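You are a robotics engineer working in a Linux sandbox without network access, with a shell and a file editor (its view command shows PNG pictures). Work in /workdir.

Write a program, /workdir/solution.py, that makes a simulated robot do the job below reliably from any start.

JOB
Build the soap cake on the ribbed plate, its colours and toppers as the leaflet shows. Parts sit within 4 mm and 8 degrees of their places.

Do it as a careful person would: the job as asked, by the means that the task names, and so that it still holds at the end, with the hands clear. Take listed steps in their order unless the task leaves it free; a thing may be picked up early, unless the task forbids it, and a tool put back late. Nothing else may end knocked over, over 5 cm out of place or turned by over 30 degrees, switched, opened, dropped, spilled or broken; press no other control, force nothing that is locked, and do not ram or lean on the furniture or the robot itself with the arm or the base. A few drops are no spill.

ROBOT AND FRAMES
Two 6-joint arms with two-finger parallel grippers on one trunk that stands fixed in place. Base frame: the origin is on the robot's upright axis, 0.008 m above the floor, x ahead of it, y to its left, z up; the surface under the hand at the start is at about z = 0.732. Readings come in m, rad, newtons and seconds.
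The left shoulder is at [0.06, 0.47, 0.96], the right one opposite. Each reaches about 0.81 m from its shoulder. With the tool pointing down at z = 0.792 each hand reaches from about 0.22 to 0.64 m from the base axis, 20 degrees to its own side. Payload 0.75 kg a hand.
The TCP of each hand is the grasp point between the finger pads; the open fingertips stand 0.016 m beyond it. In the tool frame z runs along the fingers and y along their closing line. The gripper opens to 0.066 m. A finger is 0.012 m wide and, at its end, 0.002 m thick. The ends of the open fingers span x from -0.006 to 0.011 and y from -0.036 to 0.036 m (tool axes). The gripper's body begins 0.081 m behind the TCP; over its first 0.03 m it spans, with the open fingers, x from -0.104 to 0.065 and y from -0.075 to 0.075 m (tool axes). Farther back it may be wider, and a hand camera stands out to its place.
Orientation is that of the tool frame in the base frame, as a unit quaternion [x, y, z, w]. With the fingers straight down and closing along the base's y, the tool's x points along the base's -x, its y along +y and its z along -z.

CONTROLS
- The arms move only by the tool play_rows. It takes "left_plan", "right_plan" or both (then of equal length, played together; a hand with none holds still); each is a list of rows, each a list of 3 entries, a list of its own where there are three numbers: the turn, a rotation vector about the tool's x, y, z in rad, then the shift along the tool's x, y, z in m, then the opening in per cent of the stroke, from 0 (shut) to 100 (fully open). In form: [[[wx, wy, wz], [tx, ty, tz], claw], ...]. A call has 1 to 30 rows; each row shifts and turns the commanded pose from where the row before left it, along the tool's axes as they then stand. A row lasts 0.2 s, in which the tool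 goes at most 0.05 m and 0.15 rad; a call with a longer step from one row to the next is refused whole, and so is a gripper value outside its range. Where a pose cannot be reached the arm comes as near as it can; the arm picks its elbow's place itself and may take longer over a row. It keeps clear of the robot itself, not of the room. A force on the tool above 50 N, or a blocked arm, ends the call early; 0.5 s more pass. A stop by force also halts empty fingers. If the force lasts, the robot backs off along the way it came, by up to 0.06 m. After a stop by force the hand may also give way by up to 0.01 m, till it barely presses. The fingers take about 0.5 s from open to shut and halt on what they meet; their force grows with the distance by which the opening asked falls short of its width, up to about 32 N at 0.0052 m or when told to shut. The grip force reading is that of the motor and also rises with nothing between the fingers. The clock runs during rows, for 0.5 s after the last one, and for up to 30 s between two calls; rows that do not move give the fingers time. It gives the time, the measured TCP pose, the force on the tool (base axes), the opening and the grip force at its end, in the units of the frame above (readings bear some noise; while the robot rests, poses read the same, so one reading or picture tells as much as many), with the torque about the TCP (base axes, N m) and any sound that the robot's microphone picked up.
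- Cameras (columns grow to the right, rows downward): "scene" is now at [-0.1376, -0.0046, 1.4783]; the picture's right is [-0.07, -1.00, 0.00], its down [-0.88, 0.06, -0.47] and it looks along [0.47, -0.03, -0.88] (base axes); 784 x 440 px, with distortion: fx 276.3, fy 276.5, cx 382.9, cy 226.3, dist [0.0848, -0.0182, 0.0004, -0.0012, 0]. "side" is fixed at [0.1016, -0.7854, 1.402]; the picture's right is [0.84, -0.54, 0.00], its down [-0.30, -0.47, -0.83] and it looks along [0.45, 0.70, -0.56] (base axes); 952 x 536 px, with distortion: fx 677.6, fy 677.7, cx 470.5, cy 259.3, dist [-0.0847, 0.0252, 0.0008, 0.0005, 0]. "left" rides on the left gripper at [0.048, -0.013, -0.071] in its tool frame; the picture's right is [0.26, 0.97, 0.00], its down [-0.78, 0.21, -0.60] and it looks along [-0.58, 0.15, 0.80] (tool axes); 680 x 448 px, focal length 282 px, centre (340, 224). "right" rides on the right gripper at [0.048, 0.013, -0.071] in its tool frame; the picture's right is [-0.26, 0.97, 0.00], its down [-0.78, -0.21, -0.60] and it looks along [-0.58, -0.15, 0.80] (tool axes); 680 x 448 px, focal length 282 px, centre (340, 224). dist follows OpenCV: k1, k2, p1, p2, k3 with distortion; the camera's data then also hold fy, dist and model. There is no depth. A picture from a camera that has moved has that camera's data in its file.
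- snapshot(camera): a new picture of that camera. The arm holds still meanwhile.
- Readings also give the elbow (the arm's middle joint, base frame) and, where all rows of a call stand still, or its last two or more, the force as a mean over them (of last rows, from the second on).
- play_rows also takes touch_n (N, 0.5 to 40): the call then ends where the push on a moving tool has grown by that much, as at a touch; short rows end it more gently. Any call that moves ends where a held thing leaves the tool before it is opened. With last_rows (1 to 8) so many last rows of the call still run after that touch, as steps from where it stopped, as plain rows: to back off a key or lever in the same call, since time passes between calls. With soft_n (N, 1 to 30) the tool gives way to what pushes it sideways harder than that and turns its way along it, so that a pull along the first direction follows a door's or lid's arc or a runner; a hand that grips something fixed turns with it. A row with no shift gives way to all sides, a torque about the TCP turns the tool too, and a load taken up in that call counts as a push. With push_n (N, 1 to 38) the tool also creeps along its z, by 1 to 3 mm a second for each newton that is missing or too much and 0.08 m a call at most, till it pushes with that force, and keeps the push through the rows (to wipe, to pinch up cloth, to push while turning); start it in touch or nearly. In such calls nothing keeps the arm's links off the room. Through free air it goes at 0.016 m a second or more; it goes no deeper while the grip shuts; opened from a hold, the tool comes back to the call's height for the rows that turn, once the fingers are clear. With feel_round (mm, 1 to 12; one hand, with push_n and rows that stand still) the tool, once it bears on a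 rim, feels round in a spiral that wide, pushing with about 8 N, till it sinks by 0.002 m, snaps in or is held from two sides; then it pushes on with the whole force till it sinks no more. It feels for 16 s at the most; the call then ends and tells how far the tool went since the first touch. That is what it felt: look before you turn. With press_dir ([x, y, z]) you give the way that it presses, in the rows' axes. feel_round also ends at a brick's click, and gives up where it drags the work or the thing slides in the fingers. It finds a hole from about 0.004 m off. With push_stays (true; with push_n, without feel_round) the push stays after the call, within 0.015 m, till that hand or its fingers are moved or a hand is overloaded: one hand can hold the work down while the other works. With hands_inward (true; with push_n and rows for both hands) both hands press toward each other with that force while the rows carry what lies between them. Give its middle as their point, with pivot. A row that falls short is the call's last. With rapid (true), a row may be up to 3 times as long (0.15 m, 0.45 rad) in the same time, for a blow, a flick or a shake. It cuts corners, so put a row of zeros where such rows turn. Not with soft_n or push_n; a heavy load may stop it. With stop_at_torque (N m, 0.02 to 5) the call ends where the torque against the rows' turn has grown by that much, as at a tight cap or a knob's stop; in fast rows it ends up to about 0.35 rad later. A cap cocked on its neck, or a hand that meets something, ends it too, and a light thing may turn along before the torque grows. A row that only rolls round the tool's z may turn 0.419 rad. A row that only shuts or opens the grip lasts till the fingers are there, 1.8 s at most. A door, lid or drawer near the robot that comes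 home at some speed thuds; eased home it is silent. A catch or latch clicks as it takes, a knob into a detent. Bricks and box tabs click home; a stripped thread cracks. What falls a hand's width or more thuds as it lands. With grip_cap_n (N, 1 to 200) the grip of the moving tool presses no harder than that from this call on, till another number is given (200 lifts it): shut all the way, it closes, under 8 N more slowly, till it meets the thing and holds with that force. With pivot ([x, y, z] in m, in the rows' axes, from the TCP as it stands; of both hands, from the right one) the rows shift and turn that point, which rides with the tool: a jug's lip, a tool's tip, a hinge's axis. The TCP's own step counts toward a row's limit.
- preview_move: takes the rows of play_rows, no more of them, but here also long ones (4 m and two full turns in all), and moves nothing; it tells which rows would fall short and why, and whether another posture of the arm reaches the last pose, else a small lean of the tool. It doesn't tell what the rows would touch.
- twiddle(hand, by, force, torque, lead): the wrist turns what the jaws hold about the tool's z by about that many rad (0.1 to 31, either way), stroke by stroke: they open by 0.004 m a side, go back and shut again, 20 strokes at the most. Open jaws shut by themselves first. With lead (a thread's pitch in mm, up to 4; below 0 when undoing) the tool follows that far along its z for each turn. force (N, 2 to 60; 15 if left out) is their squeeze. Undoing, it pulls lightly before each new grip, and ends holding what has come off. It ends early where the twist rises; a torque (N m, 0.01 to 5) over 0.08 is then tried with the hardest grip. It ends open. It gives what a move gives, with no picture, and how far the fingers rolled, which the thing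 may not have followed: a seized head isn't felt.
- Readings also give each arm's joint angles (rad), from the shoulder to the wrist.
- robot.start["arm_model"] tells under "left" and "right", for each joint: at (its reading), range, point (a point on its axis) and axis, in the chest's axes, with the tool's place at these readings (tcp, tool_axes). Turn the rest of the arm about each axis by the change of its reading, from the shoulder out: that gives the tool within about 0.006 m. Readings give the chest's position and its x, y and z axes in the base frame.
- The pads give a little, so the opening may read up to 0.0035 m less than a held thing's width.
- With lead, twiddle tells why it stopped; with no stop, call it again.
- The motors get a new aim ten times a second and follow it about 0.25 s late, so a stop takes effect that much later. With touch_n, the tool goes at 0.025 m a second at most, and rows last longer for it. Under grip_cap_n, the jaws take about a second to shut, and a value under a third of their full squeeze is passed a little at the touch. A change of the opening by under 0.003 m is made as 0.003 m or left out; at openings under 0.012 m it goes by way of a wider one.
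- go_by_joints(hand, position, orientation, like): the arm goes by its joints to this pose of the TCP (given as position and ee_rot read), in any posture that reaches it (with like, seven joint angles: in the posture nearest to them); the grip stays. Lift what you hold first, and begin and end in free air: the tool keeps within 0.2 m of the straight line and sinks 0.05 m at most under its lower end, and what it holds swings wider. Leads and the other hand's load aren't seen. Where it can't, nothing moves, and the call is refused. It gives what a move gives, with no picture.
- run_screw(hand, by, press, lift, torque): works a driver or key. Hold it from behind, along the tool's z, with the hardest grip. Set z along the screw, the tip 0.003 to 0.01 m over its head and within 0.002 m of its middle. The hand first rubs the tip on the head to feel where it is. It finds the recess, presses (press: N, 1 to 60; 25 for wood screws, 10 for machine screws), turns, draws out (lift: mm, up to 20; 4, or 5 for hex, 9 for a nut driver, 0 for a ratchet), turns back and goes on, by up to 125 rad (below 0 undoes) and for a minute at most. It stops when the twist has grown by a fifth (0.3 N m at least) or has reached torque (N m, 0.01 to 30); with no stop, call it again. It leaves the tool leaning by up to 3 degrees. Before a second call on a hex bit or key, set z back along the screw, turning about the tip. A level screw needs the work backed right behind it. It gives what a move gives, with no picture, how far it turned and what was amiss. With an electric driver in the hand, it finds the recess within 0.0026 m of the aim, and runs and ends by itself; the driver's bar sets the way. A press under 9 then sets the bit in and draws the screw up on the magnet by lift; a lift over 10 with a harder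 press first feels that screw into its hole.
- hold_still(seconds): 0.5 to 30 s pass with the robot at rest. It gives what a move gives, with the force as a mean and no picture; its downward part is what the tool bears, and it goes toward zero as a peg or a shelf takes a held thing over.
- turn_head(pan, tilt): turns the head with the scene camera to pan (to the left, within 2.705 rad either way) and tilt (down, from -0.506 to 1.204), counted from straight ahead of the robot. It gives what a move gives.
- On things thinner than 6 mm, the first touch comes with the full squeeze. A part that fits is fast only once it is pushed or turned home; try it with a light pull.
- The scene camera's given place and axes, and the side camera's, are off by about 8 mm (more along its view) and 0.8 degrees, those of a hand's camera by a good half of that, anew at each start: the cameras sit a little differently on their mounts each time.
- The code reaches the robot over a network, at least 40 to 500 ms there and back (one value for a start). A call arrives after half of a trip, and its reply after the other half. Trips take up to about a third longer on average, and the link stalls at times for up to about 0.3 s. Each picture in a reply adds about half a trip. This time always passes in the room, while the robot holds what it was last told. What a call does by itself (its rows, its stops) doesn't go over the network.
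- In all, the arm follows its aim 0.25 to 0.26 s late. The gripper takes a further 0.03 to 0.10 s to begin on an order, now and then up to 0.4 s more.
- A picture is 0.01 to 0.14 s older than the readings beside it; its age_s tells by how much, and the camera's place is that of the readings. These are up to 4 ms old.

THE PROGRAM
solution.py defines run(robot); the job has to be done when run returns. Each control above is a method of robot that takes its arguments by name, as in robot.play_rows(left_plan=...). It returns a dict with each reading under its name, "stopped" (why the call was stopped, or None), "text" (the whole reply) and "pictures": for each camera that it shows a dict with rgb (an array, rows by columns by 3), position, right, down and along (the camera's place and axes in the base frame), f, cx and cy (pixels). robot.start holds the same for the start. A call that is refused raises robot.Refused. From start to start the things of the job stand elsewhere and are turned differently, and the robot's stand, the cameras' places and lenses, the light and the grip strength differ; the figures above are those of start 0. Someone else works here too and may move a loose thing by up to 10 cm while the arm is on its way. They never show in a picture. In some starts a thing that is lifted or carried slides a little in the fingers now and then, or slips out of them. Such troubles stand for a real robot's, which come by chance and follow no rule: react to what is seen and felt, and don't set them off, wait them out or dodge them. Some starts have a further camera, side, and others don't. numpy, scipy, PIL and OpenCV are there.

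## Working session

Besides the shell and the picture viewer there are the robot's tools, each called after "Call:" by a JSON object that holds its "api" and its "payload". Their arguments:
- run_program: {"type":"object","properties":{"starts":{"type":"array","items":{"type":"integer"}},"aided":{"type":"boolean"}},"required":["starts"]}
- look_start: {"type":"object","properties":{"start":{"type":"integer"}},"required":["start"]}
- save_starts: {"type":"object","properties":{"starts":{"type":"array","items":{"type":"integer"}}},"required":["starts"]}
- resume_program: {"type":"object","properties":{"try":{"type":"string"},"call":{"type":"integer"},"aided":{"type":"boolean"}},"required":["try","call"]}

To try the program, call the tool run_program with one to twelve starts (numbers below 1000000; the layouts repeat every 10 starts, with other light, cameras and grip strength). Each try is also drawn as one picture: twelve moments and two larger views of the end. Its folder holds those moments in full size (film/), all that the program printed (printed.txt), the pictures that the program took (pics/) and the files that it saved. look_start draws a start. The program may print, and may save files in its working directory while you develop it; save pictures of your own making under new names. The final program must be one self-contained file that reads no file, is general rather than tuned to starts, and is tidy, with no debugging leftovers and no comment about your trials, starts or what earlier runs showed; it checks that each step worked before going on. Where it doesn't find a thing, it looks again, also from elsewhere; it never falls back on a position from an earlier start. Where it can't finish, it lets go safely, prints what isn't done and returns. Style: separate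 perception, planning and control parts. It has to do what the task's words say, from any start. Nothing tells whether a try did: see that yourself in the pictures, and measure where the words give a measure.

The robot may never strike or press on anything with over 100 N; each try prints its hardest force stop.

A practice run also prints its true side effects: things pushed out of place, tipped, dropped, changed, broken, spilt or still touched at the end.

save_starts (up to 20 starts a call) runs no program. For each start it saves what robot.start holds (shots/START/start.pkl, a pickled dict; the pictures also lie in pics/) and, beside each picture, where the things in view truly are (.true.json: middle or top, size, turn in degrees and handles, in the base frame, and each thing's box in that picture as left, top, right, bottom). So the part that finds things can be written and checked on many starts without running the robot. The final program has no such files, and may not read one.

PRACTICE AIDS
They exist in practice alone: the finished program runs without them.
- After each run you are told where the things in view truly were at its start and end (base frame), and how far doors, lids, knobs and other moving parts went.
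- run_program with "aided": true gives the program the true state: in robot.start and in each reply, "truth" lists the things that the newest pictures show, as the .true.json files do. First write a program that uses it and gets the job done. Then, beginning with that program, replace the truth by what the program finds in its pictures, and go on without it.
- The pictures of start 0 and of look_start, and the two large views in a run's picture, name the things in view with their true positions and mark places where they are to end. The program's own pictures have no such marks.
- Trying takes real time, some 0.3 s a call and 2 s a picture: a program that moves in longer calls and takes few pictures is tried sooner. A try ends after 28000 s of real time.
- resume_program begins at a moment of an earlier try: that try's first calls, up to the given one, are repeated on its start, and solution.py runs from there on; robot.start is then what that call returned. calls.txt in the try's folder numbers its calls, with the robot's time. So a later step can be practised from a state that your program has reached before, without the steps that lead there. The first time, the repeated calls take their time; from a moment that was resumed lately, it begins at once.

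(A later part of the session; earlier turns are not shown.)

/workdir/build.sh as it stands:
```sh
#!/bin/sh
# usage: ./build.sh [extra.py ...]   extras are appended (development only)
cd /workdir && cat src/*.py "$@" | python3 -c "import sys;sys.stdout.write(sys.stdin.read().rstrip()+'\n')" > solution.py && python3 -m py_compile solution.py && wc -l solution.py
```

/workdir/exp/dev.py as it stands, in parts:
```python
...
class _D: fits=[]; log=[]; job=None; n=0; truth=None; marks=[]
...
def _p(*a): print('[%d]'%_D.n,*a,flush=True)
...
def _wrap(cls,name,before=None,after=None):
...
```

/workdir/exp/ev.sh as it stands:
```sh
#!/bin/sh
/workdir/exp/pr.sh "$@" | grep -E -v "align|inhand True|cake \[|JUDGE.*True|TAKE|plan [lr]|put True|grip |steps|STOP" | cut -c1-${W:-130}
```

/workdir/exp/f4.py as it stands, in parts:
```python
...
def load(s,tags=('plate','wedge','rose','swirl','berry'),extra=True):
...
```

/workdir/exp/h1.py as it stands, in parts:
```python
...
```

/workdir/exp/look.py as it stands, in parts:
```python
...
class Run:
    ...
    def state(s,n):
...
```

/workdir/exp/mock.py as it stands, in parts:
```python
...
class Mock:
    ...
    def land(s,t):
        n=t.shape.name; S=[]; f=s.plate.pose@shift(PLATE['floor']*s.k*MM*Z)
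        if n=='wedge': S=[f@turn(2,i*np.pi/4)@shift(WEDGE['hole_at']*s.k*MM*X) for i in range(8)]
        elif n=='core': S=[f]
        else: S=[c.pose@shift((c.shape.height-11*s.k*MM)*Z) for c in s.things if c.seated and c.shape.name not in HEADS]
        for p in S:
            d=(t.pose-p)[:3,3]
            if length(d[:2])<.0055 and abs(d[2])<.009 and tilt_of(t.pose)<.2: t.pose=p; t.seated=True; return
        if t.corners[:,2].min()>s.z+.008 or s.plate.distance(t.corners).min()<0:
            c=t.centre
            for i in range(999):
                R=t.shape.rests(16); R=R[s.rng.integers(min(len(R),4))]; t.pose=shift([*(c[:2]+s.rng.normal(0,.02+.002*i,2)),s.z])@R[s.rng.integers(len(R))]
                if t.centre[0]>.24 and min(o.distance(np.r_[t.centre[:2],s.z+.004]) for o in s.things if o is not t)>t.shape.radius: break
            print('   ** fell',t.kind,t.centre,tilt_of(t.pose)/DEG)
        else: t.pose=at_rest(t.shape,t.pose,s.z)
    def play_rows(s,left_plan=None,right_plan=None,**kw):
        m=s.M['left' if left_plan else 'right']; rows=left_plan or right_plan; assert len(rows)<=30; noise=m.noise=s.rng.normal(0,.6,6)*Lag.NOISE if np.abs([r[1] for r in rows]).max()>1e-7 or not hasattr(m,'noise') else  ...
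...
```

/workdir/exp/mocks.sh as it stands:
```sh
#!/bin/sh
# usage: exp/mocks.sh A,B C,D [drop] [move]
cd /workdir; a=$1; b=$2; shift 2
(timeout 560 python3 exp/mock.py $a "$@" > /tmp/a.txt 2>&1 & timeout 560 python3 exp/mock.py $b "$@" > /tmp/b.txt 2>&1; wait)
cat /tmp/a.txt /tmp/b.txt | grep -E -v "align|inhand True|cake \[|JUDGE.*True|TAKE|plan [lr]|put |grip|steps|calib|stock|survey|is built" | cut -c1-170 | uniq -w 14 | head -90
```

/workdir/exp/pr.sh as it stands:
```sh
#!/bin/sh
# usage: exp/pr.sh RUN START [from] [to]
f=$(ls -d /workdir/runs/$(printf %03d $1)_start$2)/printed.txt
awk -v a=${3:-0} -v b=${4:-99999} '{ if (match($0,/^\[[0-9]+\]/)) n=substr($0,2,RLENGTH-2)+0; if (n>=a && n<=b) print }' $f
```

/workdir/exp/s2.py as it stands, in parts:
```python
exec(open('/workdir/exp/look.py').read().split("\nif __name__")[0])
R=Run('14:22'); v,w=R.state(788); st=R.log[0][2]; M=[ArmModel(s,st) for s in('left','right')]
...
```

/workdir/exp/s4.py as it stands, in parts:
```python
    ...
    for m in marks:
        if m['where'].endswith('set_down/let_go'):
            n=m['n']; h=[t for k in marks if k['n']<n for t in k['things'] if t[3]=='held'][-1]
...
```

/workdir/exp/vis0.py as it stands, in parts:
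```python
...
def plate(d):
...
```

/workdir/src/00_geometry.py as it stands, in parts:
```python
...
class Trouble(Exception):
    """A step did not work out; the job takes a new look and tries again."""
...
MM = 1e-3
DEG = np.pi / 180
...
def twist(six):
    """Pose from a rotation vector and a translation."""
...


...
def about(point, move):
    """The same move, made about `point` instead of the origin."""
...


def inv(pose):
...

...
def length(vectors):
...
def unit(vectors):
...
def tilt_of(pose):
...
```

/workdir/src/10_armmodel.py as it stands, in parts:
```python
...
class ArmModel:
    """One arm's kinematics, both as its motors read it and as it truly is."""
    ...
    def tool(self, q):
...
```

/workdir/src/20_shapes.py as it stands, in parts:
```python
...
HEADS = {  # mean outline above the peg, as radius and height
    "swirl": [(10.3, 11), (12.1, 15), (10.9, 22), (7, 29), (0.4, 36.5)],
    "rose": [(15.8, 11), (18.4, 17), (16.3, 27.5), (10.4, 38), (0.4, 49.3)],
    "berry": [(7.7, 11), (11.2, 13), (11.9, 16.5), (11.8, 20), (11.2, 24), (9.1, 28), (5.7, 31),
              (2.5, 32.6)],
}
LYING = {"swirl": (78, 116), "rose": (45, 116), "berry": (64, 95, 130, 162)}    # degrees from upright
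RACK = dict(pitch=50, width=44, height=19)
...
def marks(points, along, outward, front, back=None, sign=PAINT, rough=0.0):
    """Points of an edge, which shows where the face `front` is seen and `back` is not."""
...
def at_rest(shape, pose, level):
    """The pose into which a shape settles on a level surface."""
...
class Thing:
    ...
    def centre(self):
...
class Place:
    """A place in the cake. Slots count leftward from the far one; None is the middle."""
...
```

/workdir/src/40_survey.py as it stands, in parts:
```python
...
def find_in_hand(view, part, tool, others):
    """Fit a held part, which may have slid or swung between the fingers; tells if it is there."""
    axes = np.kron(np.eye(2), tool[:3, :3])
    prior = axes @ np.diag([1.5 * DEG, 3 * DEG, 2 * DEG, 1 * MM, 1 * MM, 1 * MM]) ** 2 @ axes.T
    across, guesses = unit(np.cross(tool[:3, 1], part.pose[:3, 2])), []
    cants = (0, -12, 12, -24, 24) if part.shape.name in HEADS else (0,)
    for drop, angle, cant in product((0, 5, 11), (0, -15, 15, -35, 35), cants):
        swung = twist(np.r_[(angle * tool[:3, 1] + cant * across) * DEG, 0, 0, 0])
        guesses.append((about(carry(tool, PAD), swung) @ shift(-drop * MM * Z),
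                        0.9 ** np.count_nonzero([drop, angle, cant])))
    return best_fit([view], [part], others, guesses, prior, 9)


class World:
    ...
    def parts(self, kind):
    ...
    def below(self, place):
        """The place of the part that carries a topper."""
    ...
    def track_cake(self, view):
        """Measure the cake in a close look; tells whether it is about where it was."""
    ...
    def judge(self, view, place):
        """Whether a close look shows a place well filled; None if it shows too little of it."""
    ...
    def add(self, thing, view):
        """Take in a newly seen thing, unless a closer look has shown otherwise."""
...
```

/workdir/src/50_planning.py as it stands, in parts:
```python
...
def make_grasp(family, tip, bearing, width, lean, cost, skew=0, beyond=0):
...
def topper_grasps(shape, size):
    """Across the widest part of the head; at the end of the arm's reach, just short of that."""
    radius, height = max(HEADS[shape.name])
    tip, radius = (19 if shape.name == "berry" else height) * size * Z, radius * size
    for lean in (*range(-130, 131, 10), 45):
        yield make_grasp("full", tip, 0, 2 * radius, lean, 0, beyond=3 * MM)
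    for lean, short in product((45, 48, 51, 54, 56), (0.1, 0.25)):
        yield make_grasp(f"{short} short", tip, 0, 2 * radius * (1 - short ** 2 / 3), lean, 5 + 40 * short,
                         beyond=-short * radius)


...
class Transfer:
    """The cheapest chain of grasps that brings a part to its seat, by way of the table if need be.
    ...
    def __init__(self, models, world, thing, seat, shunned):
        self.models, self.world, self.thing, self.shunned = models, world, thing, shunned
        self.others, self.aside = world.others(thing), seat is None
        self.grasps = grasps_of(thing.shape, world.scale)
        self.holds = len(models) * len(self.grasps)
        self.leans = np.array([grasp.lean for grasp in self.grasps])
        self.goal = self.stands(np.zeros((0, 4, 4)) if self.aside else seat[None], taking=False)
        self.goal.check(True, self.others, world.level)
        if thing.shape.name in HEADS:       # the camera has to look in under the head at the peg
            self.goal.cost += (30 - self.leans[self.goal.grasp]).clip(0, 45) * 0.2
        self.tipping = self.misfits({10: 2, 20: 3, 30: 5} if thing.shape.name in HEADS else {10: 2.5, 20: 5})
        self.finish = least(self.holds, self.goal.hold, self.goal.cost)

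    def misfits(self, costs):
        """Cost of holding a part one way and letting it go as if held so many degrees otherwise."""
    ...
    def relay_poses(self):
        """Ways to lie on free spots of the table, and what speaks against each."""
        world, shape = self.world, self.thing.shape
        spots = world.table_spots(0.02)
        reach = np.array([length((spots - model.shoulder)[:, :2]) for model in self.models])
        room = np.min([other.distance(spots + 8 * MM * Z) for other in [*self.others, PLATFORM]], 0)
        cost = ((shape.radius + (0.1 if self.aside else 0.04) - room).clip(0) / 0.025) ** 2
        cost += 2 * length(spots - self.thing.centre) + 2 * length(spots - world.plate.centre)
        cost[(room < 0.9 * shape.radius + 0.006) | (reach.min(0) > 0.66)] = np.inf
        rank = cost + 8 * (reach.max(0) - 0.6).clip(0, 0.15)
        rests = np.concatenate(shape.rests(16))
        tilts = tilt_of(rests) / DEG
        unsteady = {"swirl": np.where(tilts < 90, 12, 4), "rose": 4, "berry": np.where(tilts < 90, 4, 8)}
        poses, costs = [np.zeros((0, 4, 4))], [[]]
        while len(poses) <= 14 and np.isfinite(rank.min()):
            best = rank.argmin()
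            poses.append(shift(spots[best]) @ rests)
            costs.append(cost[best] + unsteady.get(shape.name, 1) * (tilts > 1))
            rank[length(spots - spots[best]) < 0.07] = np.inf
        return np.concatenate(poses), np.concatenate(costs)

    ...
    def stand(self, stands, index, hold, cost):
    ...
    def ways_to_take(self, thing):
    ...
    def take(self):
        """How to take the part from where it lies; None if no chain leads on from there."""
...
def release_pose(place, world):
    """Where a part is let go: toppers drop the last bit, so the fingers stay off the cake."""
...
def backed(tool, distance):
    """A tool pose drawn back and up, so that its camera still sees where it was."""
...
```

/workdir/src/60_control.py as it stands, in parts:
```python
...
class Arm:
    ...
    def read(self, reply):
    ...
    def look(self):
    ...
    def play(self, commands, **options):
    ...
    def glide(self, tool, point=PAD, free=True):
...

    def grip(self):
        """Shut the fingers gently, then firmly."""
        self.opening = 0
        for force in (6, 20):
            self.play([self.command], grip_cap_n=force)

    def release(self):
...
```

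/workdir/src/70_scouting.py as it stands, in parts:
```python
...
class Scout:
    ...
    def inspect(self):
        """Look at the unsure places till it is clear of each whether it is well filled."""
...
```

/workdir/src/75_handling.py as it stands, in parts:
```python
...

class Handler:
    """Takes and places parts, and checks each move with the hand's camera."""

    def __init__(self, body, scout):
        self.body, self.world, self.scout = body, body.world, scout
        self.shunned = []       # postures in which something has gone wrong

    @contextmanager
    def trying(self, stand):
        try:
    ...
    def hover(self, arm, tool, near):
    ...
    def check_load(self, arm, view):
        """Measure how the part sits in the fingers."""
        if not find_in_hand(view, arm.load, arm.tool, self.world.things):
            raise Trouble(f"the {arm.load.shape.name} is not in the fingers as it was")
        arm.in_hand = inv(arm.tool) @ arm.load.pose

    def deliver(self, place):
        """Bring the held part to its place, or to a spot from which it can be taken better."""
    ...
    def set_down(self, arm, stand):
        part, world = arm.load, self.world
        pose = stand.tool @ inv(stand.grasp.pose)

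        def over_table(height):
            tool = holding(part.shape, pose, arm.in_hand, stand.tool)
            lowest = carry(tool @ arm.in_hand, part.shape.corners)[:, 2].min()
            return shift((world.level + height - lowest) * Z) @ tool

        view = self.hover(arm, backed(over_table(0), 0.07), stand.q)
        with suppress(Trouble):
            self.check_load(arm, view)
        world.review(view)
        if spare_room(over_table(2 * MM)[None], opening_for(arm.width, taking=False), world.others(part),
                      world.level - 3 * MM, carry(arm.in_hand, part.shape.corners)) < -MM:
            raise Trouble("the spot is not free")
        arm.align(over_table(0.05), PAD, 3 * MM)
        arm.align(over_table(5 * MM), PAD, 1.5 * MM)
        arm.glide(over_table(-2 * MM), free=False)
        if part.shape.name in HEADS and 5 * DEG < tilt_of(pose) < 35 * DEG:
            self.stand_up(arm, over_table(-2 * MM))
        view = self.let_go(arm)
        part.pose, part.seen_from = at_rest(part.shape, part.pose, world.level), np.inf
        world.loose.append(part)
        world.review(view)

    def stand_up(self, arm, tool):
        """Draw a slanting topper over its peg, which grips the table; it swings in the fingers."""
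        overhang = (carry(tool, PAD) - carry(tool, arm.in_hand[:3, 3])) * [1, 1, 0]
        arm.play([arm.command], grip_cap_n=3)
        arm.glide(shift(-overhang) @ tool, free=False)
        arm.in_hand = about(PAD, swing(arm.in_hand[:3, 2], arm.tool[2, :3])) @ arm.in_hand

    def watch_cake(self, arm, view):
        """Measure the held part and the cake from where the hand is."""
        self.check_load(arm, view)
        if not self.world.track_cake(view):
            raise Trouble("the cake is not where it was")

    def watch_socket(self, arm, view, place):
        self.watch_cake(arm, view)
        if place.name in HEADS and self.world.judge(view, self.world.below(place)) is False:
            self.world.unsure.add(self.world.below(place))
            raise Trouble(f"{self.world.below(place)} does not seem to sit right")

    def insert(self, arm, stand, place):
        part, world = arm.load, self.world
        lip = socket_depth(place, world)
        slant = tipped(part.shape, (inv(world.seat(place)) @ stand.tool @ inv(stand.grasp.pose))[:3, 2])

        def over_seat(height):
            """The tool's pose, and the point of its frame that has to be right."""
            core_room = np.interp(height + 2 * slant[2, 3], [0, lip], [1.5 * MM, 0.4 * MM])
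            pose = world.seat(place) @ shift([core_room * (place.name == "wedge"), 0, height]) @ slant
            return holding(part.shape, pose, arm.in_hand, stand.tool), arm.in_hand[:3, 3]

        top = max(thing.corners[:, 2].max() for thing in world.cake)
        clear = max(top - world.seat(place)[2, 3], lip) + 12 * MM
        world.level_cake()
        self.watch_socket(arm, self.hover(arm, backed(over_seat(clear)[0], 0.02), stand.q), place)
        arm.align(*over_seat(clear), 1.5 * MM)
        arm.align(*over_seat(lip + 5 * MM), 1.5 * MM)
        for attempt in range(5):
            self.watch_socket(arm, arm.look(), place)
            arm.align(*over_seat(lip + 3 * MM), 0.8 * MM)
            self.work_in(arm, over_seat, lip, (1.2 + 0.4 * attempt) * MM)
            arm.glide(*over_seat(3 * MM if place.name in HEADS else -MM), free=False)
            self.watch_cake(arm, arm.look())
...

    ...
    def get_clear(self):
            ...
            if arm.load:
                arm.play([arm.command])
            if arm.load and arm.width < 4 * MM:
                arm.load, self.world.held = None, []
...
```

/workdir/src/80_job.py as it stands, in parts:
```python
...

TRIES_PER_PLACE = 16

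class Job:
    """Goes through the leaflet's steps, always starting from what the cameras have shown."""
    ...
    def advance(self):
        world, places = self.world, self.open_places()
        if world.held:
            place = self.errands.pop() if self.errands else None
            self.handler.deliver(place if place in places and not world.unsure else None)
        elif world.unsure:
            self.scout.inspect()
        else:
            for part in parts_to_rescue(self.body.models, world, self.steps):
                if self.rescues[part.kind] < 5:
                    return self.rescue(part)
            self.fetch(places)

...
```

```bash
cd /workdir && cp -r src bak/src_f && cat > /tmp/e1.py <<'EOF'
import sys; sys.path.insert(0,'/workdir/exp'); from ed import *
sub('20','"swirl": (78, 116)','"swirl": (75, 117)')
sub('50','''        self.tipping = self.misfits({10: 2, 20: 3, 30: 5} if thing.shape.name in HEADS else {10: 2.5, 20: 5})
''','''        self.tipping = self.misfits({} if thing.shape.name in HEADS else {10: 2.5, 20: 5})
''',
'''        unsteady = {"swirl": np.where(tilts < 90, 12, 4), "rose": 4, "berry": np.where(tilts < 90, 4, 8)}
''','''        unsteady = (tilts > 1) * (np.where(tilts < 90, 5, 12) if shape.name in HEADS else 1)
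''',
'cost[best] + unsteady.get(shape.name, 1) * (tilts > 1))','cost[best] + unsteady)',
'''    for lean, short in product((45, 48, 51, 54, 56), (0.1, 0.25)):
        yield make_grasp(f"{short} short", tip, 0, 2 * radius * (1 - short ** 2 / 3), lean, 5 + 40 * short,
                         beyond=-short * radius)
''','''    for lean, (short, cost) in product((45, 48, 51, 54, 56), ((-0.08, 10), (0.1, 40), (0.25, 60))):
        yield make_grasp(f"{short} short", tip, 0, 2 * radius * (1 - short ** 2 / 3), lean, cost,
                         beyond=-short * radius)
''')
sub('75','''        arm.glide(over_table(-2 * MM), free=False)
        if part.shape.name in HEADS and 5 * DEG < tilt_of(pose) < 35 * DEG:
            self.stand_up(arm, over_table(-2 * MM))
''','''        arm.glide(over_table(-2 * MM), free=False)
        if part.toppled:        # in a loose grip it swings till it rests on both its ends
            arm.squeeze(2)
            arm.glide(over_table(-4 * MM), free=False)
''')
cut('75','    def stand_up(','    def insert(','''    def watch_cake(self, arm, view):
        """Measure the held part and the cake from where the hand is; tells whether the cake showed."""
        self.check_load(arm, view)
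        return self.world.track_cake(view)

    def check_socket(self, arm, view, place):
        if not self.watch_cake(arm, view):
            raise Trouble("the cake is not where it was")
        if place.name in HEADS and self.world.judge(view, self.world.below(place)) is False:
            self.world.unsure.add(self.world.below(place))
            raise Trouble(f"{self.world.below(place)} does not seem to sit right")

''')
sub('75','''        self.watch_socket(arm, self.hover(arm, backed(over_seat(clear)[0], 0.02), stand.q), place)
''','''        self.check_socket(arm, self.hover(arm, backed(over_seat(clear)[0], 0.02), stand.q), place)
''','''            self.watch_socket(arm, arm.look(), place)
''','''            view = arm.look()
            if self.watch_cake(arm, view) and place.name in HEADS:
                world.judge(view, world.below(place))
''','''        """Measure how the part sits in the fingers."""
        if not find_in_hand(view, arm.load, arm.tool, self.world.things):
''','''        """Measure how the part sits in the fingers; a white one may not show against white."""
        felt = arm.load.colour == "white" and arm.width > EMPTY_GRIP
        if not (find_in_hand(view, arm.load, arm.tool, self.world.things) or felt):
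''','arm.width < 4 * MM','arm.width < EMPTY_GRIP',
'''class Handler:
''','''EMPTY_GRIP = 4 * MM     # shut fingers that are nearer than this hold nothing


class Handler:
''')
sub('60','''        for force in (6, 20):
            self.play([self.command], grip_cap_n=force)
''','''        self.squeeze(6)
        self.squeeze(20)
''','''    def grip(self):
''','''    def squeeze(self, force):
        self.play([self.command], grip_cap_n=force)

    def grip(self):
''')
sub('40','''    cants = (0, -12, 12, -24, 24) if part.shape.name in HEADS else (0,)
''','''    cants, swing_odds = ((0, -12, 12, -24, 24), 0.75) if part.shape.name in HEADS else ((0,), 0.9)
''','''                        0.9 ** np.count_nonzero([drop, angle, cant])))
''','''                        0.9 ** np.count_nonzero([drop, cant]) * (swing_odds if angle else 1)))
''')
sub('80','''        if world.held:
            place = self.errands.pop() if self.errands else None
            self.handler.deliver(place if place in places and not world.unsure else None)
        elif world.unsure:
            self.scout.inspect()
''','''        if world.unsure:
            self.scout.inspect()
        elif world.held:
            place = self.errands.pop() if self.errands else None
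            self.handler.deliver(place if place in places else None)
''','TRIES_PER_PLACE = 16','TRIES_PER_PLACE = 24')
EOF
python3 /tmp/e1.py && ./build.sh exp/dev.py && cat exp/look.py exp/s2.py exp/h4.py
```

```text
2717 solution.py
exec(open('/workdir/exp/f8.py').read().split("\nif __name__")[0])
class Run:
    def __init__(s,name):
        s.dir=name if '/' in name else glob.glob(f'/workdir/runs/{int(name.split(":")[0]):03d}_start{name.split(":")[1]}')[0]; s.log,m=pickle.load(open(s.dir+'/log.pkl','rb')); s.marks={x['n']:x for x in m}; s.K={}
    def picture(s,n):
        cam=s.log[n][1]['camera']; F=sorted((f for f in glob.glob(f'{s.dir}/pics/*.png') if '/000_' not in f),key=lambda f:int(f.split('/')[-1].split('_')[0]))
        f=F[sum(l[0]=='snapshot' for l in s.log[:n])] if F else f'{s.dir}/{n:03d}_{cam}.png'; assert cam in f,(f,cam)
        return dict(s.log[n][2]['pictures'][cam],rgb=cv2.imread(f)[:,:,::-1].copy())
    def state(s,n):
        m=s.marks[n]; cam=s.log[n][1]['camera']; w=World(); w.rescale(m['scale']); w.level=m['level']
        wd=next(l[2][cam+'_grip_width'] for l in s.log[n::-1] if cam+'_grip_width' in l[2]) if cam!='scene' else 0
        v=View(s.picture(n),m['pose'],m['light'],Thing(fingers_shape(wd),'white',m['tool']) if m['tool'] is not None else None)
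        for i,(name,c,p,k) in enumerate(m['things']):
            t=Thing(w.shapes[name],c,p)
            if name=='plate': w.plate=t
            elif k=='cake':
                l=carry(inv(w.plate.pose),t.centre); w.built[Place(c,name,None if length(l[:2])<.02 else round(heading(l)/np.pi*4)%8)]=t
            else: getattr(w,k).append(t)
        return v,w
if __name__=='__main__':
    R=Run(sys.argv[1]); ims=[]; mode='e'
    for a in sys.argv[2:]:
        if a.isalpha(): mode=a; continue
        lo,hi=(map(int,a.split('-')) if '-' in a else (int(a),int(a)))
        for n in R.marks:
            if lo<=n<=hi:
                v,w=R.state(n); T=w.held or [min(w.things,key=lambda t:length(t.centre-(v.fingers[0].pose[:3,3] if v.fingers else w.plate.centre)))]
                im=draw(v,T+[t for t in w.cake if t not in T],w.things,k=1) if mode=='e' else draw(v,T+[t for t in w.cake if t not in T],w.things,k=2,crop=200,flip=bool(v.fingers)) if mode=='c' else show(v,w,1,bool(v.fingers))
                cv2.putText(im,f"{n} {R.marks[n]['where'][-30:]}",(3,14),0,.5,(0,0,255),1); ims.append(im)
    mont(ims,'view/a.png',min(len(ims),5 if mode=='c' else 2 if len(ims)<5 else 3),.7 if mode=='c' else 1 if len(ims)<5 else .8)
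exec(open('/workdir/exp/look.py').read().split("\nif __name__")[0])
R=Run('14:22'); v,w=R.state(788); st=R.log[0][2]; M=[ArmModel(s,st) for s in('left','right')]
w.table=np.array([[x,y,w.level] for x in(.15,.9) for y in(-.74,.74)])
ih=inv(v.fingers[0].pose)@w.held[0].pose; print(ih)
T=Transfer(M,w,w.held[0],None,[]); g=T.grasps[nearest_grasp(T.grasps,w.held[0].shape,ih)]; print(g.family,g.lean, T.put('right',ih))
exec(open('/workdir/exp/h1.py').read().split("\nif __name__")[0])
st=pickle.load(open('shots/0/start.pkl','rb'))
M=[ArmModel(s,st) for s in('left','right')]
col=['yellow','green','pink','purple']*2
STEPS=[[Place(c,'wedge',k) for k in range(8) if col[k]==c] for c in('pink','purple','yellow','green')]+[[Place('brown','core',None)],[Place('white','swirl',k) for k in(0,2,4,6)],[Place('red','berry',k) for k in(1,3,5,7)],[Place('pink','rose',None)]]
def sd(s): return '%s f%s/%d l%d c%.1f tilt%d'%(s.side[0],s.grasp.family[0],s.grasp.skew,s.grasp.lean,s.cost,180-tilt_of(s.tool)/DEG)
if __name__=='__main__':
 for s in map(int,sys.argv[1:]):
    w,v,T,ok=survey(s); d=shift(np.r_[T[0]['centre'][:2],T[0]['foot_top_z'][0]]-w.plate.pose[:3,3])
    for t in w.things: t.pose=d@t.pose
    w.level=w.plate.pose[2,3]; n=0; t0=time.time()
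    for step in STEPS:
        while True:
            places=[p for p in step if p not in w.built and (p.name not in HEADS or any(o.slot==p.slot for o in w.built))]; parts=[t for t in w.loose if t.kind==step[0].kind]
            if not places or not parts: break
            part,place=pair_up(M,w,parts,places)[0]; line=f'{s} {place.name}{place.slot} t{tilt_of(part.pose)/DEG:.0f} {part.centre[:2].round(2)}: '; hard=False
            for k in range(5):
                tr=Transfer(M,w,part,release_pose(place,w),[]); a=tr.take()
                if a is None: S,c=tr.ways_to_take(part); line+='NO WAY start %d %.1f room %.1f goal %d %.1f'%(len(S.cost),c.min(),spare_room(S.tool,S.opening,w.others(part),w.level).max(initial=-1)*1e3,len(tr.goal.cost),tr.finish.min()); hard=True; break
                ih=inv(a.tool)@part.pose; b,fin=tr.put(a.side,ih); line+=sd(a)+' -> '+(sd(b) if b else 'None')+'; '; n+=1; hard|=a.cost>12
                if fin or not b: break
                part.pose=b.tool@ih
                if tilt_of(part.pose)>.01 or 1:
                    P=tr.relay_poses[0]; part.pose=P[np.argmin(np.abs((P-part.pose)[:,:,(0 if part.shape.period else 2):]*[1,1,1,10][(0 if part.shape.period else 2):]).sum((1,2)))]
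            if hard: print(line)
            w.forget(part); part.pose=w.seat(place); w.built[place]=part
    print(s,'picks',n,'built',len(w.built),round(time.time()-t0))
```

```bash
cd /workdir && cat > exp/s6.py <<'EOF'
exec(open('/workdir/exp/look.py').read().split("\nif __name__")[0])
R=Run('14:21'); st=R.log[0][2]; M=[ArmModel(s,st) for s in('left','right')]
for n in R.marks:
    if n>765 and 'close_up' in R.marks[n]['where']:
        v,w=R.state(n); w.table=np.array([[x,y,w.level] for x in(.15,.9) for y in(-.74,.74)])
        p=w.parts(('pink','rose'))
        if not p: continue
        p=p[0]; t0=time.time(); T=Transfer(M,w,p,release_pose(Place('pink','rose',None),w),[]); a=T.take()
        print(n,p.centre.round(3),round(tilt_of(p.pose)/DEG),round(length(p.centre-w.plate.centre),3),a and (a.side,a.grasp.family[0],a.grasp.lean,round(a.cost,1)),T.ways_to_take(p)[1].min().round(1),round(time.time()-t0,1))
EOF
python3 exp/s6.py
```

```text
773 [0.553 0.092 0.758] 119 0.111 ('left', 'full', 130, np.float64(32.7)) 1.8 0.5
775 [0.55  0.09  0.763] 49 0.109 ('left', 'full', 50, np.float64(3.2)) 0.1 0.1
780 [0.553 0.092 0.758] 119 0.111 ('left', 'full', 130, np.float64(32.2)) 1.4 0.4
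793 [0.554 0.097 0.759] 111 0.116 ('left', 'full', 130, np.float64(31.1)) 0.3 0.4
798 [0.555 0.098 0.759] 111 0.118 ('left', 'full', 130, np.float64(31.1)) 0.2 0.4
816 [0.574 0.088 0.758] 122 0.115 ('left', 'full', 130, np.float64(31.3)) 0.4 0.4
821 [0.574 0.088 0.758] 119 0.115 ('left', 'full', 130, np.float64(31.6)) 0.7 0.4
826 [0.574 0.088 0.758] 119 0.115 ('left', 'full', -130, np.float64(31.6)) 0.8 0.4
843 [0.58  0.097 0.759] 110 0.126 ('left', 'full', -130, np.float64(31.3)) 0.5 0.4
848 [0.581 0.097 0.759] 111 0.126 ('left', 'full', 120, np.float64(31.4)) 0.5 0.5
870 [0.568 0.085 0.758] 120 0.11 ('left', 'full', -110, np.float64(42.6)) 11.7 0.4
875 [0.567 0.086 0.758] 122 0.11 ('left', 'full', -110, np.float64(33.3)) 2.5 0.4
880 [0.568 0.086 0.758] 118 0.11 None inf 0.1
896 [0.574 0.094 0.758] 123 0.12 ('left', 'full', -110, np.float64(32.0)) 1.2 0.4
899 [0.574 0.094 0.758] 120 0.121 ('left', 'full', 90, np.float64(18.9)) 1.4 0.4
```

```bash
cd /workdir && cat > exp/x3.py <<'EOF'


# ---- practice only: lay toppers down first, so that the job has to cope with them ----
_rp=Transfer.relay_poses.func; _D.want=None; _D.laid=Counter(); _D.res=[]
def _relay_poses(s):
    sh=s.thing.shape
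    if _D.want: s.thing.shape=replace(sh,undersides=tuple(np.sin(a*DEG)*X-np.cos(a*DEG)*Z for a in _D.want))
    try: return _rp(s)
    finally: s.thing.shape=sh
Transfer.relay_poses=cached_property(_relay_poses); Transfer.relay_poses.__set_name__(Transfer,'relay_poses')
def _truth(name,at):
    T=[x for x in _D.log[-1][2].get('truth') or [] if name in x['name'] and length(at-x['centre'])<.06]
    return min(T,key=lambda x:length(at-x['centre'])) if T else None
_fetch=Job.fetch
def _fetch2(s,places):
    name=places[0].name; up=[p for p in s.world.parts(places[0].kind) if not p.toppled and p.centre[0]<.62]
    if up and _D.laid[name]<dict(swirl=4,berry=2,rose=1).get(name,0):
        _D.laid[name]+=1; _D.want=({'swirl':60,'rose':100,'berry':100}[name],)
        try: s.handler.take(up[0],None); s.handler.deliver(None)
        finally: _D.want=None
    else: _fetch(s,places)
Job.fetch=_fetch2
def _sdn(r,b,s,arm,stand):
    T=_truth(b.shape.name,b.centre); _D.res.append('%s%d>%s'%(b.shape.name[0],tilt_of(stand.tool@inv(stand.grasp.pose))/DEG,T and round(T['tilt']))); _p('SETDOWN',_D.res[-1])
_wrap(Handler,'set_down',before=lambda s,arm,st:arm.load,after=_sdn)
EOF
cat >> exp/dev.py <<'EOF'
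_run2=run; _print=print; _D.said=[]; _D.res=[]
def print(*a,**k):
    if str(a[0])[:1]!='[': _D.said.append('%d %s'%(_D.n,str(a[0]).replace('Looking again: ','')[:48]))
    _print(*a,**k)
def run(robot):
    _run2(robot)
    if type(robot).__name__!='Mock': _print(' '*3000); _print(' | '.join(_D.said[-14:]),' '.join(_D.res),'calls',_D.n)
EOF
python3 - <<'EOF'
s=open('/workdir/exp/mock.py').read()
s=s.replace("""        else: t.pose=at_rest(t.shape,t.pose,s.z)
""","""        else:
            a=tilt_of(t.pose)/DEG
            if n in HEADS and a>9:
                b=(75 if 69<a<82 and s.rng.random()<.8 else 117) if n=='swirl' else (45 if a<85 else 116) if n=='rose' else min(LYING[n],key=lambda x:abs(x-a))
                t.pose=about(t.centre,twist(np.r_[unit(np.cross(Z,t.pose[:3,2]))*(b-a)*DEG,0,0,0]))@t.pose
            t.pose=at_rest(t.shape,t.pose,s.z)
""")
open('/workdir/exp/mock.py','w').write(s)
EOF
./build.sh exp/dev.py exp/x3.py && XP=/workdir/exp/x3.py exp/mocks.sh 3 5
```

```text
2749 solution.py
[202] SETDOWN w0>None
[391] SETDOWN s59>None
[415] SETDOWN s59>None
[450] SETDOWN s75>None
[484] SETDOWN s75>None
[614]   plan None
Looking again: no hand can take the berry as it would have to.
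[619]   plan None
Looking again: no hand can take the berry as it would have to.
[751] SETDOWN r100>None
[785] SETDOWN r44>None
[838] cpu 151
== start 3 seated 18 calls 839 snaps 231 155
[271] SETDOWN w0>None
[380] SETDOWN s59>None
[407] SETDOWN s75>None
[530]   plan None
Looking again: no hand can take the berry as it would have to.
[536]   plan None
Looking again: no hand can take the berry as it would have to.
[695] cpu 130
== start 5 seated 18 calls 696 snaps 203 134
```

```bash
cd /workdir && sed -i "s/'berry':100}/'berry':86}/" exp/x3.py && ./build.sh exp/dev.py exp/x3.py
```

```text
2749 solution.py
```

Call:
{"api": "run_program", "payload": {"starts": [3,5,0,8], "aided": true}}

```text
start 3: the program ran to its end; ended at 4241 s after 1312 calls; force stops 0; side effects: none; picture: runs/016_start3/film.png
truly, at the start (base frame, m): ribbed cake plate middle [0.49, -0.091, 0.749], turned -95.0 degrees; pink soap wedge middle [0.331, -0.423, 0.764], turned -105.0 degrees; soap swirl middle [0.69, 0.224, 0.76], turned -49.0 degrees; purple soap wedge middle [0.612, 0.122, 0.764], turned 24.0 degrees; soap berry middle [0.384, 0.371, 0.758], turned -41.0 degrees; yellow soap wedge middle [0.225, -0.171, 0.764], turned 114.0 degrees; soap swirl middle [0.286, -0.242, 0.76], turned 135.0 degrees; green soap wedge middle [0.337, -0.03, 0.764], turned 97.0 degrees; soap berry middle [0.471, 0.109, 0.758], turned 20.0 degrees; pink soap wedge middle [0.34, 0.074, 0.764], turned -1.0 degrees; soap swirl middle [0.635, -0.27, 0.76], turned 81.0 degrees; purple soap wedge middle [0.566, -0.241, 0.764], turned -87.0 degrees; soap berry middle [0.658, -0.361, 0.758], turned 106.0 degrees; yellow soap wedge middle [0.264, 0.236, 0.764], turned 1.0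 degrees; soap swirl middle [0.518, 0.094, 0.76], turned 151.0 degrees; green soap wedge middle [0.444, -0.242, 0.764], turned -99.0 degrees
truly, at the end (base frame, m): ribbed cake plate middle [0.49, -0.095, 0.749], turned -95.0 degrees; pink soap wedge middle [0.494, -0.039, 0.772], turned 85.0 degrees; soap swirl middle [0.433, -0.089, 0.801], turned -70.0 degrees; purple soap wedge middle [0.456, -0.054, 0.772], turned 130.0 degrees; soap berry middle [0.447, -0.13, 0.799], turned 88.0 degrees; yellow soap wedge middle [0.545, -0.098, 0.772], turned -4.0 degrees; soap swirl middle [0.494, -0.037, 0.801], turned -20.0 degrees; green soap wedge middle [0.449, -0.129, 0.772], turned -140.0 degrees; soap berry middle [0.454, -0.052, 0.799], turned 43.0 degrees; pink soap wedge middle [0.485, -0.148, 0.772], turned -95.0 degrees; soap swirl middle [0.547, -0.099, 0.801], turned 110.0 degrees; purple soap wedge middle [0.526, -0.136, 0.772], turned -50.0 degrees; soap berry middle [0.534, -0.058, 0.799], turned 169.0 degrees; yellow soap wedge middle [0.435, -0.089, 0.772], turned 175.0 degrees; soap swirl middle [0.485, -0.15, 0.801], turned -72.0 degrees; green soap wedge middle [0.532, -0.059, 0.772], turned 39.0 degrees
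                                                                                                                                                                                                                                                                                                                                                                                                                                                                                                                                                                                                                                                                                                                                                                                                                                                                                                                                                                                                                                                                                                                                                                                                                                                                                                                                                                                                                                                                                                                                                                                                                                                                                                                                                                                                                                                                                                                                                                                                                                                               
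238 the wedge is no longer where it was. | 846 the green wedge in slot 5 does not seem to sit r | 891 the purple wedge in slot 7 does not seem to sit  | 1096 the wedge could not be brought to its place as t | 1105 the wedge is not where it was seen. | 1178 no white swirl is to be found. | 1217 the wedge is not where it was seen. | 1287 no white swirl is to be found. | 1310 The cake is built. w0>0 s59>119 s59>119 s75>119 s75>119 s75>119 s75>119 s75>76 s75>119 s75>76 b86>None b86>63 r100>None r44>None calls 1312

start 5: the program ran to its end; ended at 2428 s after 885 calls; force stops 0; side effects: none; picture: runs/016_start5/film.png
truly, at the start (base frame, m): ribbed cake plate middle [0.498, -0.034, 0.746], turned -89.0 degrees; pink soap wedge middle [0.307, 0.084, 0.761], turned -122.0 degrees; soap swirl middle [0.723, 0.208, 0.757], turned 28.0 degrees; purple soap wedge middle [0.316, 0.316, 0.761], turned -93.0 degrees; soap berry middle [0.484, 0.132, 0.755], turned -70.0 degrees; yellow soap wedge middle [0.575, -0.218, 0.761], turned -129.0 degrees; soap swirl middle [0.631, -0.347, 0.757], turned 93.0 degrees; green soap wedge middle [0.567, 0.147, 0.761], turned -74.0 degrees; soap berry middle [0.391, 0.391, 0.755], turned 9.0 degrees; pink soap wedge middle [0.395, 0.129, 0.761], turned 171.0 degrees; soap swirl middle [0.765, -0.425, 0.757], turned -176.0 degrees; purple soap wedge middle [0.566, -0.318, 0.761], turned 3.0 degrees; soap berry middle [0.579, -0.526, 0.755], turned -80.0 degrees; yellow soap wedge middle [0.544, 0.406, 0.761], turned -163.0 degrees; soap swirl middle [0.579, 0.226, 0.757], turned -15.0 degrees; green soap wedge middle [0.439, -0.224, 0.761], turned -101.0 degrees
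truly, at the end (base frame, m): ribbed cake plate middle [0.495, -0.033, 0.746], turned -90.0 degrees; pink soap wedge middle [0.496, -0.09, 0.769], turned -89.0 degrees; soap swirl middle [0.436, -0.034, 0.8], turned 62.0 degrees; purple soap wedge middle [0.456, 0.007, 0.769], turned 135.0 degrees; soap berry middle [0.536, 0.01, 0.798], turned 33.0 degrees; yellow soap wedge middle [0.551, -0.033, 0.769], turned 1.0 degrees; soap swirl middle [0.554, -0.034, 0.8], turned 138.0 degrees; green soap wedge middle [0.535, 0.008, 0.769], turned 46.0 degrees; soap berry middle [0.454, -0.073, 0.798], turned 77.0 degrees; pink soap wedge middle [0.495, 0.024, 0.769], turned 90.0 degrees; soap swirl middle [0.495, 0.026, 0.8], turned -100.0 degrees; purple soap wedge middle [0.536, -0.072, 0.769], turned -45.0 degrees; soap berry middle [0.454, 0.008, 0.798], turned 10.0 degrees; yellow soap wedge middle [0.438, -0.034, 0.769], turned -180.0 degrees; soap swirl middle [0.497, -0.093, 0.8], turned 0.0 degrees; green soap wedge middle [0.455, -0.072, 0.769], turned -135.0 degrees
                                                                                                                                                                                                                                                                                                                                                                                                                                                                                                                                                                                                                                                                                                                                                                                                                                                                                                                                                                                                                                                                                                                                                                                                                                                                                                                                                            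                                                                                                                                                                                                                                                                                                                                                                                                                                                                                                                                                                                                                                                                                                                                                                                                                                                                                                                                                                                                                                                                                                         
366 the core is no longer where it was. | 883 The cake is built. w0>0 s59>119 s75>119 s75>76 b86>None b86>93 b64>64 calls 885

start 0: the program ran to its end; ended at 7878 s after 2160 calls; force stops 0; side effects: none; picture: runs/016_start0/film.png
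truly, at the start (base frame, m): ribbed cake plate middle [0.512, -0.065, 0.739], turned -89.0 degrees; pink soap wedge middle [0.456, -0.209, 0.753], turned -86.0 degrees; soap swirl middle [0.408, 0.179, 0.749], turned 99.0 degrees; purple soap wedge middle [0.27, 0.403, 0.753], turned -117.0 degrees; soap berry middle [0.686, 0.168, 0.748], turned -88.0 degrees; yellow soap wedge middle [0.546, -0.209, 0.753], turned -150.0 degrees; soap swirl middle [0.534, -0.344, 0.749], turned -144.0 degrees; green soap wedge middle [0.319, 0.072, 0.753], turned 161.0 degrees; soap berry middle [0.398, 0.384, 0.748], turned -90.0 degrees; pink soap wedge middle [0.217, 0.165, 0.753], turned -130.0 degrees; soap swirl middle [0.315, -0.096, 0.749], turned -64.0 degrees; purple soap wedge middle [0.41, -0.308, 0.753], turned -160.0 degrees; soap berry middle [0.592, -0.301, 0.748], turned 157.0 degrees; yellow soap wedge middle [0.498, 0.161, 0.753], turned -19.0 degrees; soap swirl middle [0.585, 0.368, 0.749], turned 155.0 degrees; green soap wedge middle [0.694, -0.404, 0.753], turned 139.0 degrees
truly, at the end (base frame, m): ribbed cake plate middle [0.508, -0.063, 0.739], turned -89.0 degrees; pink soap wedge middle [0.51, -0.116, 0.761], turned -88.0 degrees; soap swirl middle [0.51, -0.117, 0.788], turned -48.0 degrees; purple soap wedge middle [0.472, -0.027, 0.761], turned 136.0 degrees; soap berry middle [0.47, -0.102, 0.787], turned -89.0 degrees; yellow soap wedge middle [0.561, -0.061, 0.761], turned 1.0 degrees; soap swirl middle [0.508, -0.01, 0.788], turned -118.0 degrees; green soap wedge middle [0.546, -0.026, 0.761], turned 45.0 degrees; soap berry middle [0.47, -0.025, 0.787], turned 77.0 degrees; pink soap wedge middle [0.508, -0.011, 0.761], turned 90.0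 degrees; soap swirl middle [0.456, -0.063, 0.788], turned -139.0 degrees; purple soap wedge middle [0.547, -0.099, 0.761], turned -44.0 degrees; soap berry middle [0.549, -0.1, 0.787], turned -119.0 degrees; yellow soap wedge middle [0.458, -0.063, 0.761], turned -179.0 degrees; soap swirl middle [0.562, -0.061, 0.788], turned -80.0 degrees; green soap wedge middle [0.472, -0.1, 0.761], turned -133.0 degrees
                                                                                                                                                                                                                                                                                                                                                                                                                                                                                                                                                                                                                                                                                                                                                                                                                                                                                                                                                                                                                                                                                                                                                                                                                                                                                                                                                                                                                                                                                                                                                                                                                 
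1744 the purple wedge in slot 7 does not seem to sit  | 1907 the rose is not where it was seen. | 1927 the rose seems to lie differently at each look. | 1949 the rose could not be brought to its place as th | 1967 the rose could not be brought to its place as th | 1988 the rose could not be brought to its place as th | 2007 the rose could not be brought to its place as th | 2030 the rose could not be brought to its place as th | 2048 the rose could not be brought to its place as th | 2070 the rose could not be brought to its place as th | 2100 the rose could not be brought to its place as th | 2122 the rose could not be brought to its place as th | 2145 the rose could not be brought to its place as th | 2156 Stopping: there is no headway after many tries.  w0>0 s59>120 s59>119 s59>120 s59>120 s75>120 s75>120 s75>120 s75>76 s75>120 s75>76 s75>120 s75>120 s75>76 s75>120 s75>120 s75>120 s75>76 b86>93 b86>93 b64>64 r100>None calls 2160

start 8: the program ran to its end; ended at 3326 s after 1231 calls; force stops 0; side effects: none; picture: runs/016_start8/film.png
truly, at the start (base frame, m): ribbed cake plate middle [0.517, 0.042, 0.749], turned -88.0 degrees; pink soap wedge middle [0.311, -0.391, 0.763], turned 86.0 degrees; soap swirl middle [0.668, 0.397, 0.759], turned 120.0 degrees; purple soap wedge middle [0.467, 0.276, 0.763], turned 60.0 degrees; soap berry middle [0.589, 0.271, 0.757], turned -51.0 degrees; yellow soap wedge middle [0.37, -0.062, 0.763], turned -115.0 degrees; soap swirl middle [0.491, -0.083, 0.759], turned -82.0 degrees; green soap wedge middle [0.689, 0.269, 0.763], turned -148.0 degrees; soap berry middle [0.245, 0.061, 0.757], turned 77.0 degrees; pink soap wedge middle [0.237, 0.236, 0.763], turned 136.0 degrees; soap swirl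 middle [0.412, -0.367, 0.759], turned 57.0 degrees; purple soap wedge middle [0.64, -0.44, 0.763], turned -165.0 degrees; soap berry middle [0.59, -0.198, 0.757], turned 59.0 degrees; yellow soap wedge middle [0.526, 0.194, 0.763], turned 157.0 degrees; soap swirl middle [0.39, 0.145, 0.759], turned -27.0 degrees; green soap wedge middle [0.468, -0.212, 0.763], turned -104.0 degrees
truly, at the end (base frame, m): ribbed cake plate middle [0.512, 0.044, 0.749], turned -88.0 degrees; pink soap wedge middle [0.515, -0.005, 0.77], turned -88.0 degrees; soap swirl middle [0.515, -0.007, 0.797], turned 96.0 degrees; purple soap wedge middle [0.476, 0.078, 0.77], turned 137.0 degrees; soap berry middle [0.478, 0.006, 0.795], turned -122.0 degrees; yellow soap wedge middle [0.462, 0.042, 0.77], turned -177.0 degrees; soap swirl middle [0.461, 0.042, 0.797], turned -109.0 degrees; green soap wedge middle [0.479, 0.008, 0.77], turned -133.0 degrees; soap berry middle [0.549, 0.084, 0.795], turned -118.0 degrees; pink soap wedge middle [0.511, 0.095, 0.77], turned 92.0 degrees; soap swirl middle [0.51, 0.097, 0.797], turned 108.0 degrees; purple soap wedge middle [0.55, 0.01, 0.77], turned -43.0 degrees; soap berry middle [0.551, 0.01, 0.795], turned 54.0 degrees; yellow soap wedge middle [0.563, 0.047, 0.77], turned 3.0 degrees; soap swirl middle [0.565, 0.047, 0.797], turned 135.0 degrees; green soap wedge middle [0.547, 0.082, 0.77], turned 47.0 degrees
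                                                                                                                                                                                                                                                                                                                                                                                                                                                                                                                                                                                                                                                                                                                                                                                                                                                                                                                                                                                                                                                                                                                                                                                                                                                                                                                                                                                                                                                                                                                                                                                                                                                                                                                                                                                                                                                                                                                                                                                                                                                                                                      
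173 the wedge is no longer where it was. | 238 the left arm was stopped: stopped in row 22 (lef | 549 the left arm was stopped: stopped in row 4 (left | 841 the swirl lies otherwise than it seemed. | 861 the swirl lies otherwise than it seemed. | 873 the swirl lies otherwise than it seemed. | 886 the swirl lies otherwise than it seemed. | 1227 The cake is built. w10>0 w0>0 s59>112 s59>112 s59>119 s75>119 s75>120 s75>120 s75>76 s75>76 b86>93 b86>93 b64>63 b64>63 calls 1231
```

```bash
cd /workdir; cat exp/tr.py exp/s3.py; python3 exp/s3.py swirl 16 | cut -c1-200 | head -60
```

```text
import pickle,sys,glob,numpy as np
r,s=sys.argv[1].split(':'); log,_=pickle.load(open(f'/workdir/runs/{int(r):03d}_start{s}/log.pkl','rb')); lo,hi=map(int,sys.argv[3].split('-')); seen=[]
for n,l in enumerate(log):
    for t in (l[2].get('truth') or [] if isinstance(l[2],dict) else []):
        k=np.r_[t['centre'],t.get('tilt',0)/2000]
        if sys.argv[2] in t['name'] and not any(abs(k-x).max()<.0025 for x in seen):
            seen.append(k)
            if lo<=n<=hi: print(n,l[0][:4],l[2].get('clock'),t['centre'],t.get('tilt'),t.get('yaw'))
import pickle,sys,glob,numpy as np
for f in sorted(sum((glob.glob(f'/workdir/runs/{int(r):03d}_*/log.pkl') for r in sys.argv[2:]),[])):
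    log,marks=pickle.load(open(f,'rb')); out=[]
    for m in marks:
        if m['where'].endswith('set_down/let_go'):
            n=m['n']; h=[t for k in marks if k['n']<n for t in k['things'] if t[3]=='held'][-1]
            if h[0]!=sys.argv[1]: continue
            side=log[n][1]['camera']; p=np.array(log[n-2][2][side+'_position'])
            def T(k):
                L=[t for t in log[k][2].get('truth') or [] if h[0] in t['name'] and np.linalg.norm(p-t['centre'])<.09]
                return min(L,key=lambda t:np.linalg.norm(p-t['centre']))['tilt'] if L else None
            out.append('%s,%s>%s,%s'%(T(n-4),T(n-3),T(n-2),T(n)))
    print(f.split('/')[-2],' | '.join(out))
016_start0 57,58>120,120 | 60,59>119,119 | 63,60>120,120 | 64,65>120,120 | 74,74>120,120 | 87,75>120,120 | 76,73>120,120 | 74,76>76,76 | 68,58>120,120 | 76,77>76,76 | 77,74>120,120 | 75,76>120,120 | 7
016_start3 61,58>119,119 | 58,58>119,119 | 69,73>119,119 | 76,74>119,119 | 62,60>119,119 | 76,68>119,119 | 76,76>76,76 | 73,74>119,119 | 77,76>76,76
016_start5 60,61>119,119 | 68,66>119,119 | 81,76>76,76
016_start8 59,61>112,112 | 57,58>119,112 | 61,61>119,119 | 74,74>119,119 | 70,70>120,120 | 73,73>120,120 | 76,76>76,76 | 76,76>76,76
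```

```bash
cd /workdir && exp/ev.sh 16 3 800 | cut -c1-140 | grep -v "^ *$" | head -70
```

```text
[814]   put False left famfull skew0 lean-40 cost13.3 q[-0.71  1.    1.17 -0.71  1.46  2.26]
[825] SETDOWN b86>63
[846]   JUDGE wedge 5 False [-0.8  0.6  1.6  1.2  3.6 -0.7] sup 1.00 37
Looking again: the green wedge in slot 5 does not seem to sit right.
[852] survey [ 0.489 -0.097  0.744] {'rack of 5': 1, 'rose': 1, 'berry': 3, 'rack of 4': 1}
[891]   JUDGE wedge 7 False [ 7.2 -4.  -2.7  5.6  3.   1.3] sup 0.59 46
Looking again: the purple wedge in slot 7 does not seem to sit right.
[897] survey [ 0.49  -0.098  0.744] {'rack of 5': 1, 'rose': 1, 'berry': 2, 'rack of 4': 1}
[1000]   put False left famfull skew0 lean60 cost19.2 q[-0.8   1.03  1.05  0.81  0.98  1.45]
[1011] SETDOWN r100>None
[1029]   put False left famfull skew0 lean80 cost12.4 q[-1.27  1.13  0.8   0.62  1.37 -1.89]
[1040] SETDOWN r44>None
[1080]   JUDGE wedge 1 False [-3.7  9.5  0.4 -2.  -1.1 -1.7] sup 0.82 22
[1080]   JUDGE wedge 0 False [ 2.1 -0.6  0.4 -3.2 -1.4  8.3] sup 0.70 27
[1082]   JUDGE wedge 0 False [ 1.9  0.1  0.5 -0.4 -0.   0.8] sup 0.54 26
[1084]   JUDGE wedge 0 False [ 0.4 -2.  -1.1 -5.1 -2.4  9.2] sup 0.66 32
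[1094]   plan None
[1096]   plan None
[1096]   plan None
[1096] SHOVE ('white', 'plate') [ 0.491 -0.099  0.748] None
Looking again: the wedge could not be brought to its place as things lay.
[1100] survey [ 0.49  -0.099  0.743] {'rack of 4': 1, 'rack of 5': 1, 'wedge': 1}
[1103]   JUDGE wedge 0 False [-0.4  0.  -0.6  0.1  0.3  1. ] sup 0.42 45
[1103]   plan None
Looking again: the wedge is not where it was seen.
[1109] survey [ 0.49  -0.099  0.743] {'rack of 4': 1, 'rack of 5': 1}
[1116] survey [ 0.491 -0.098  0.743] {'rack of 4': 1, 'rack of 5': 1}
Looking again: no white swirl is to be found.
[1182] survey [ 0.491 -0.098  0.743] {'rack of 4': 1, 'rack of 5': 1}
[1187]   JUDGE wedge 0 False [-5.4  4.   0.8 -3.3 -2.1  5.1] sup 0.64 70
[1202]   JUDGE wedge 0 False [ 1.8  0.7  0.4 -3.5 -2.2 12.7] sup 0.74 34
[1212]   JUDGE wedge 0 False [ 0.9 -3.2 -0.7 -3.4 -1.2  9.3] sup 0.71 28
[1212]   plan None
Looking again: the wedge is not where it was seen.
[1221] survey [ 0.49  -0.098  0.743] {'rack of 4': 1, 'rack of 5': 1}
[1228] survey [ 0.491 -0.098  0.743] {'rack of 4': 1, 'rack of 5': 1}
Looking again: no white swirl is to be found.
[1291] survey [ 0.491 -0.098  0.743] {'rack of 4': 1, 'rack of 5': 1}
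[1296]   JUDGE wedge 1 False [-1.3  0.4 -4.4 -0.2 -0.6  1. ] sup 0.56 34
[1296]   JUDGE wedge 0 False [-6.9  1.5  0.  -1.3 -1.8  2.2] sup 0.67 49
[1296]   JUDGE berry 3 False [-0.3 -0.7  0.   0.5  3.6 -0.7] sup 1.00 40
[1306]   JUDGE wedge 0 False [-0.1 -6.2 -1.8 -1.4 -1.   9.6] sup 0.63 30
The cake is built.
[1312] cpu 362
238 the wedge is no longer where it was. | 846 the green wedge in slot 5 does not seem to sit r | 891 the purple wedge in slot 7 d
```

```bash
cd /workdir && python3 exp/look.py 16:3 c 1080 1082 1084 1103 1187 1202 1212 1296 1306 891
```

```text
(no output)
```

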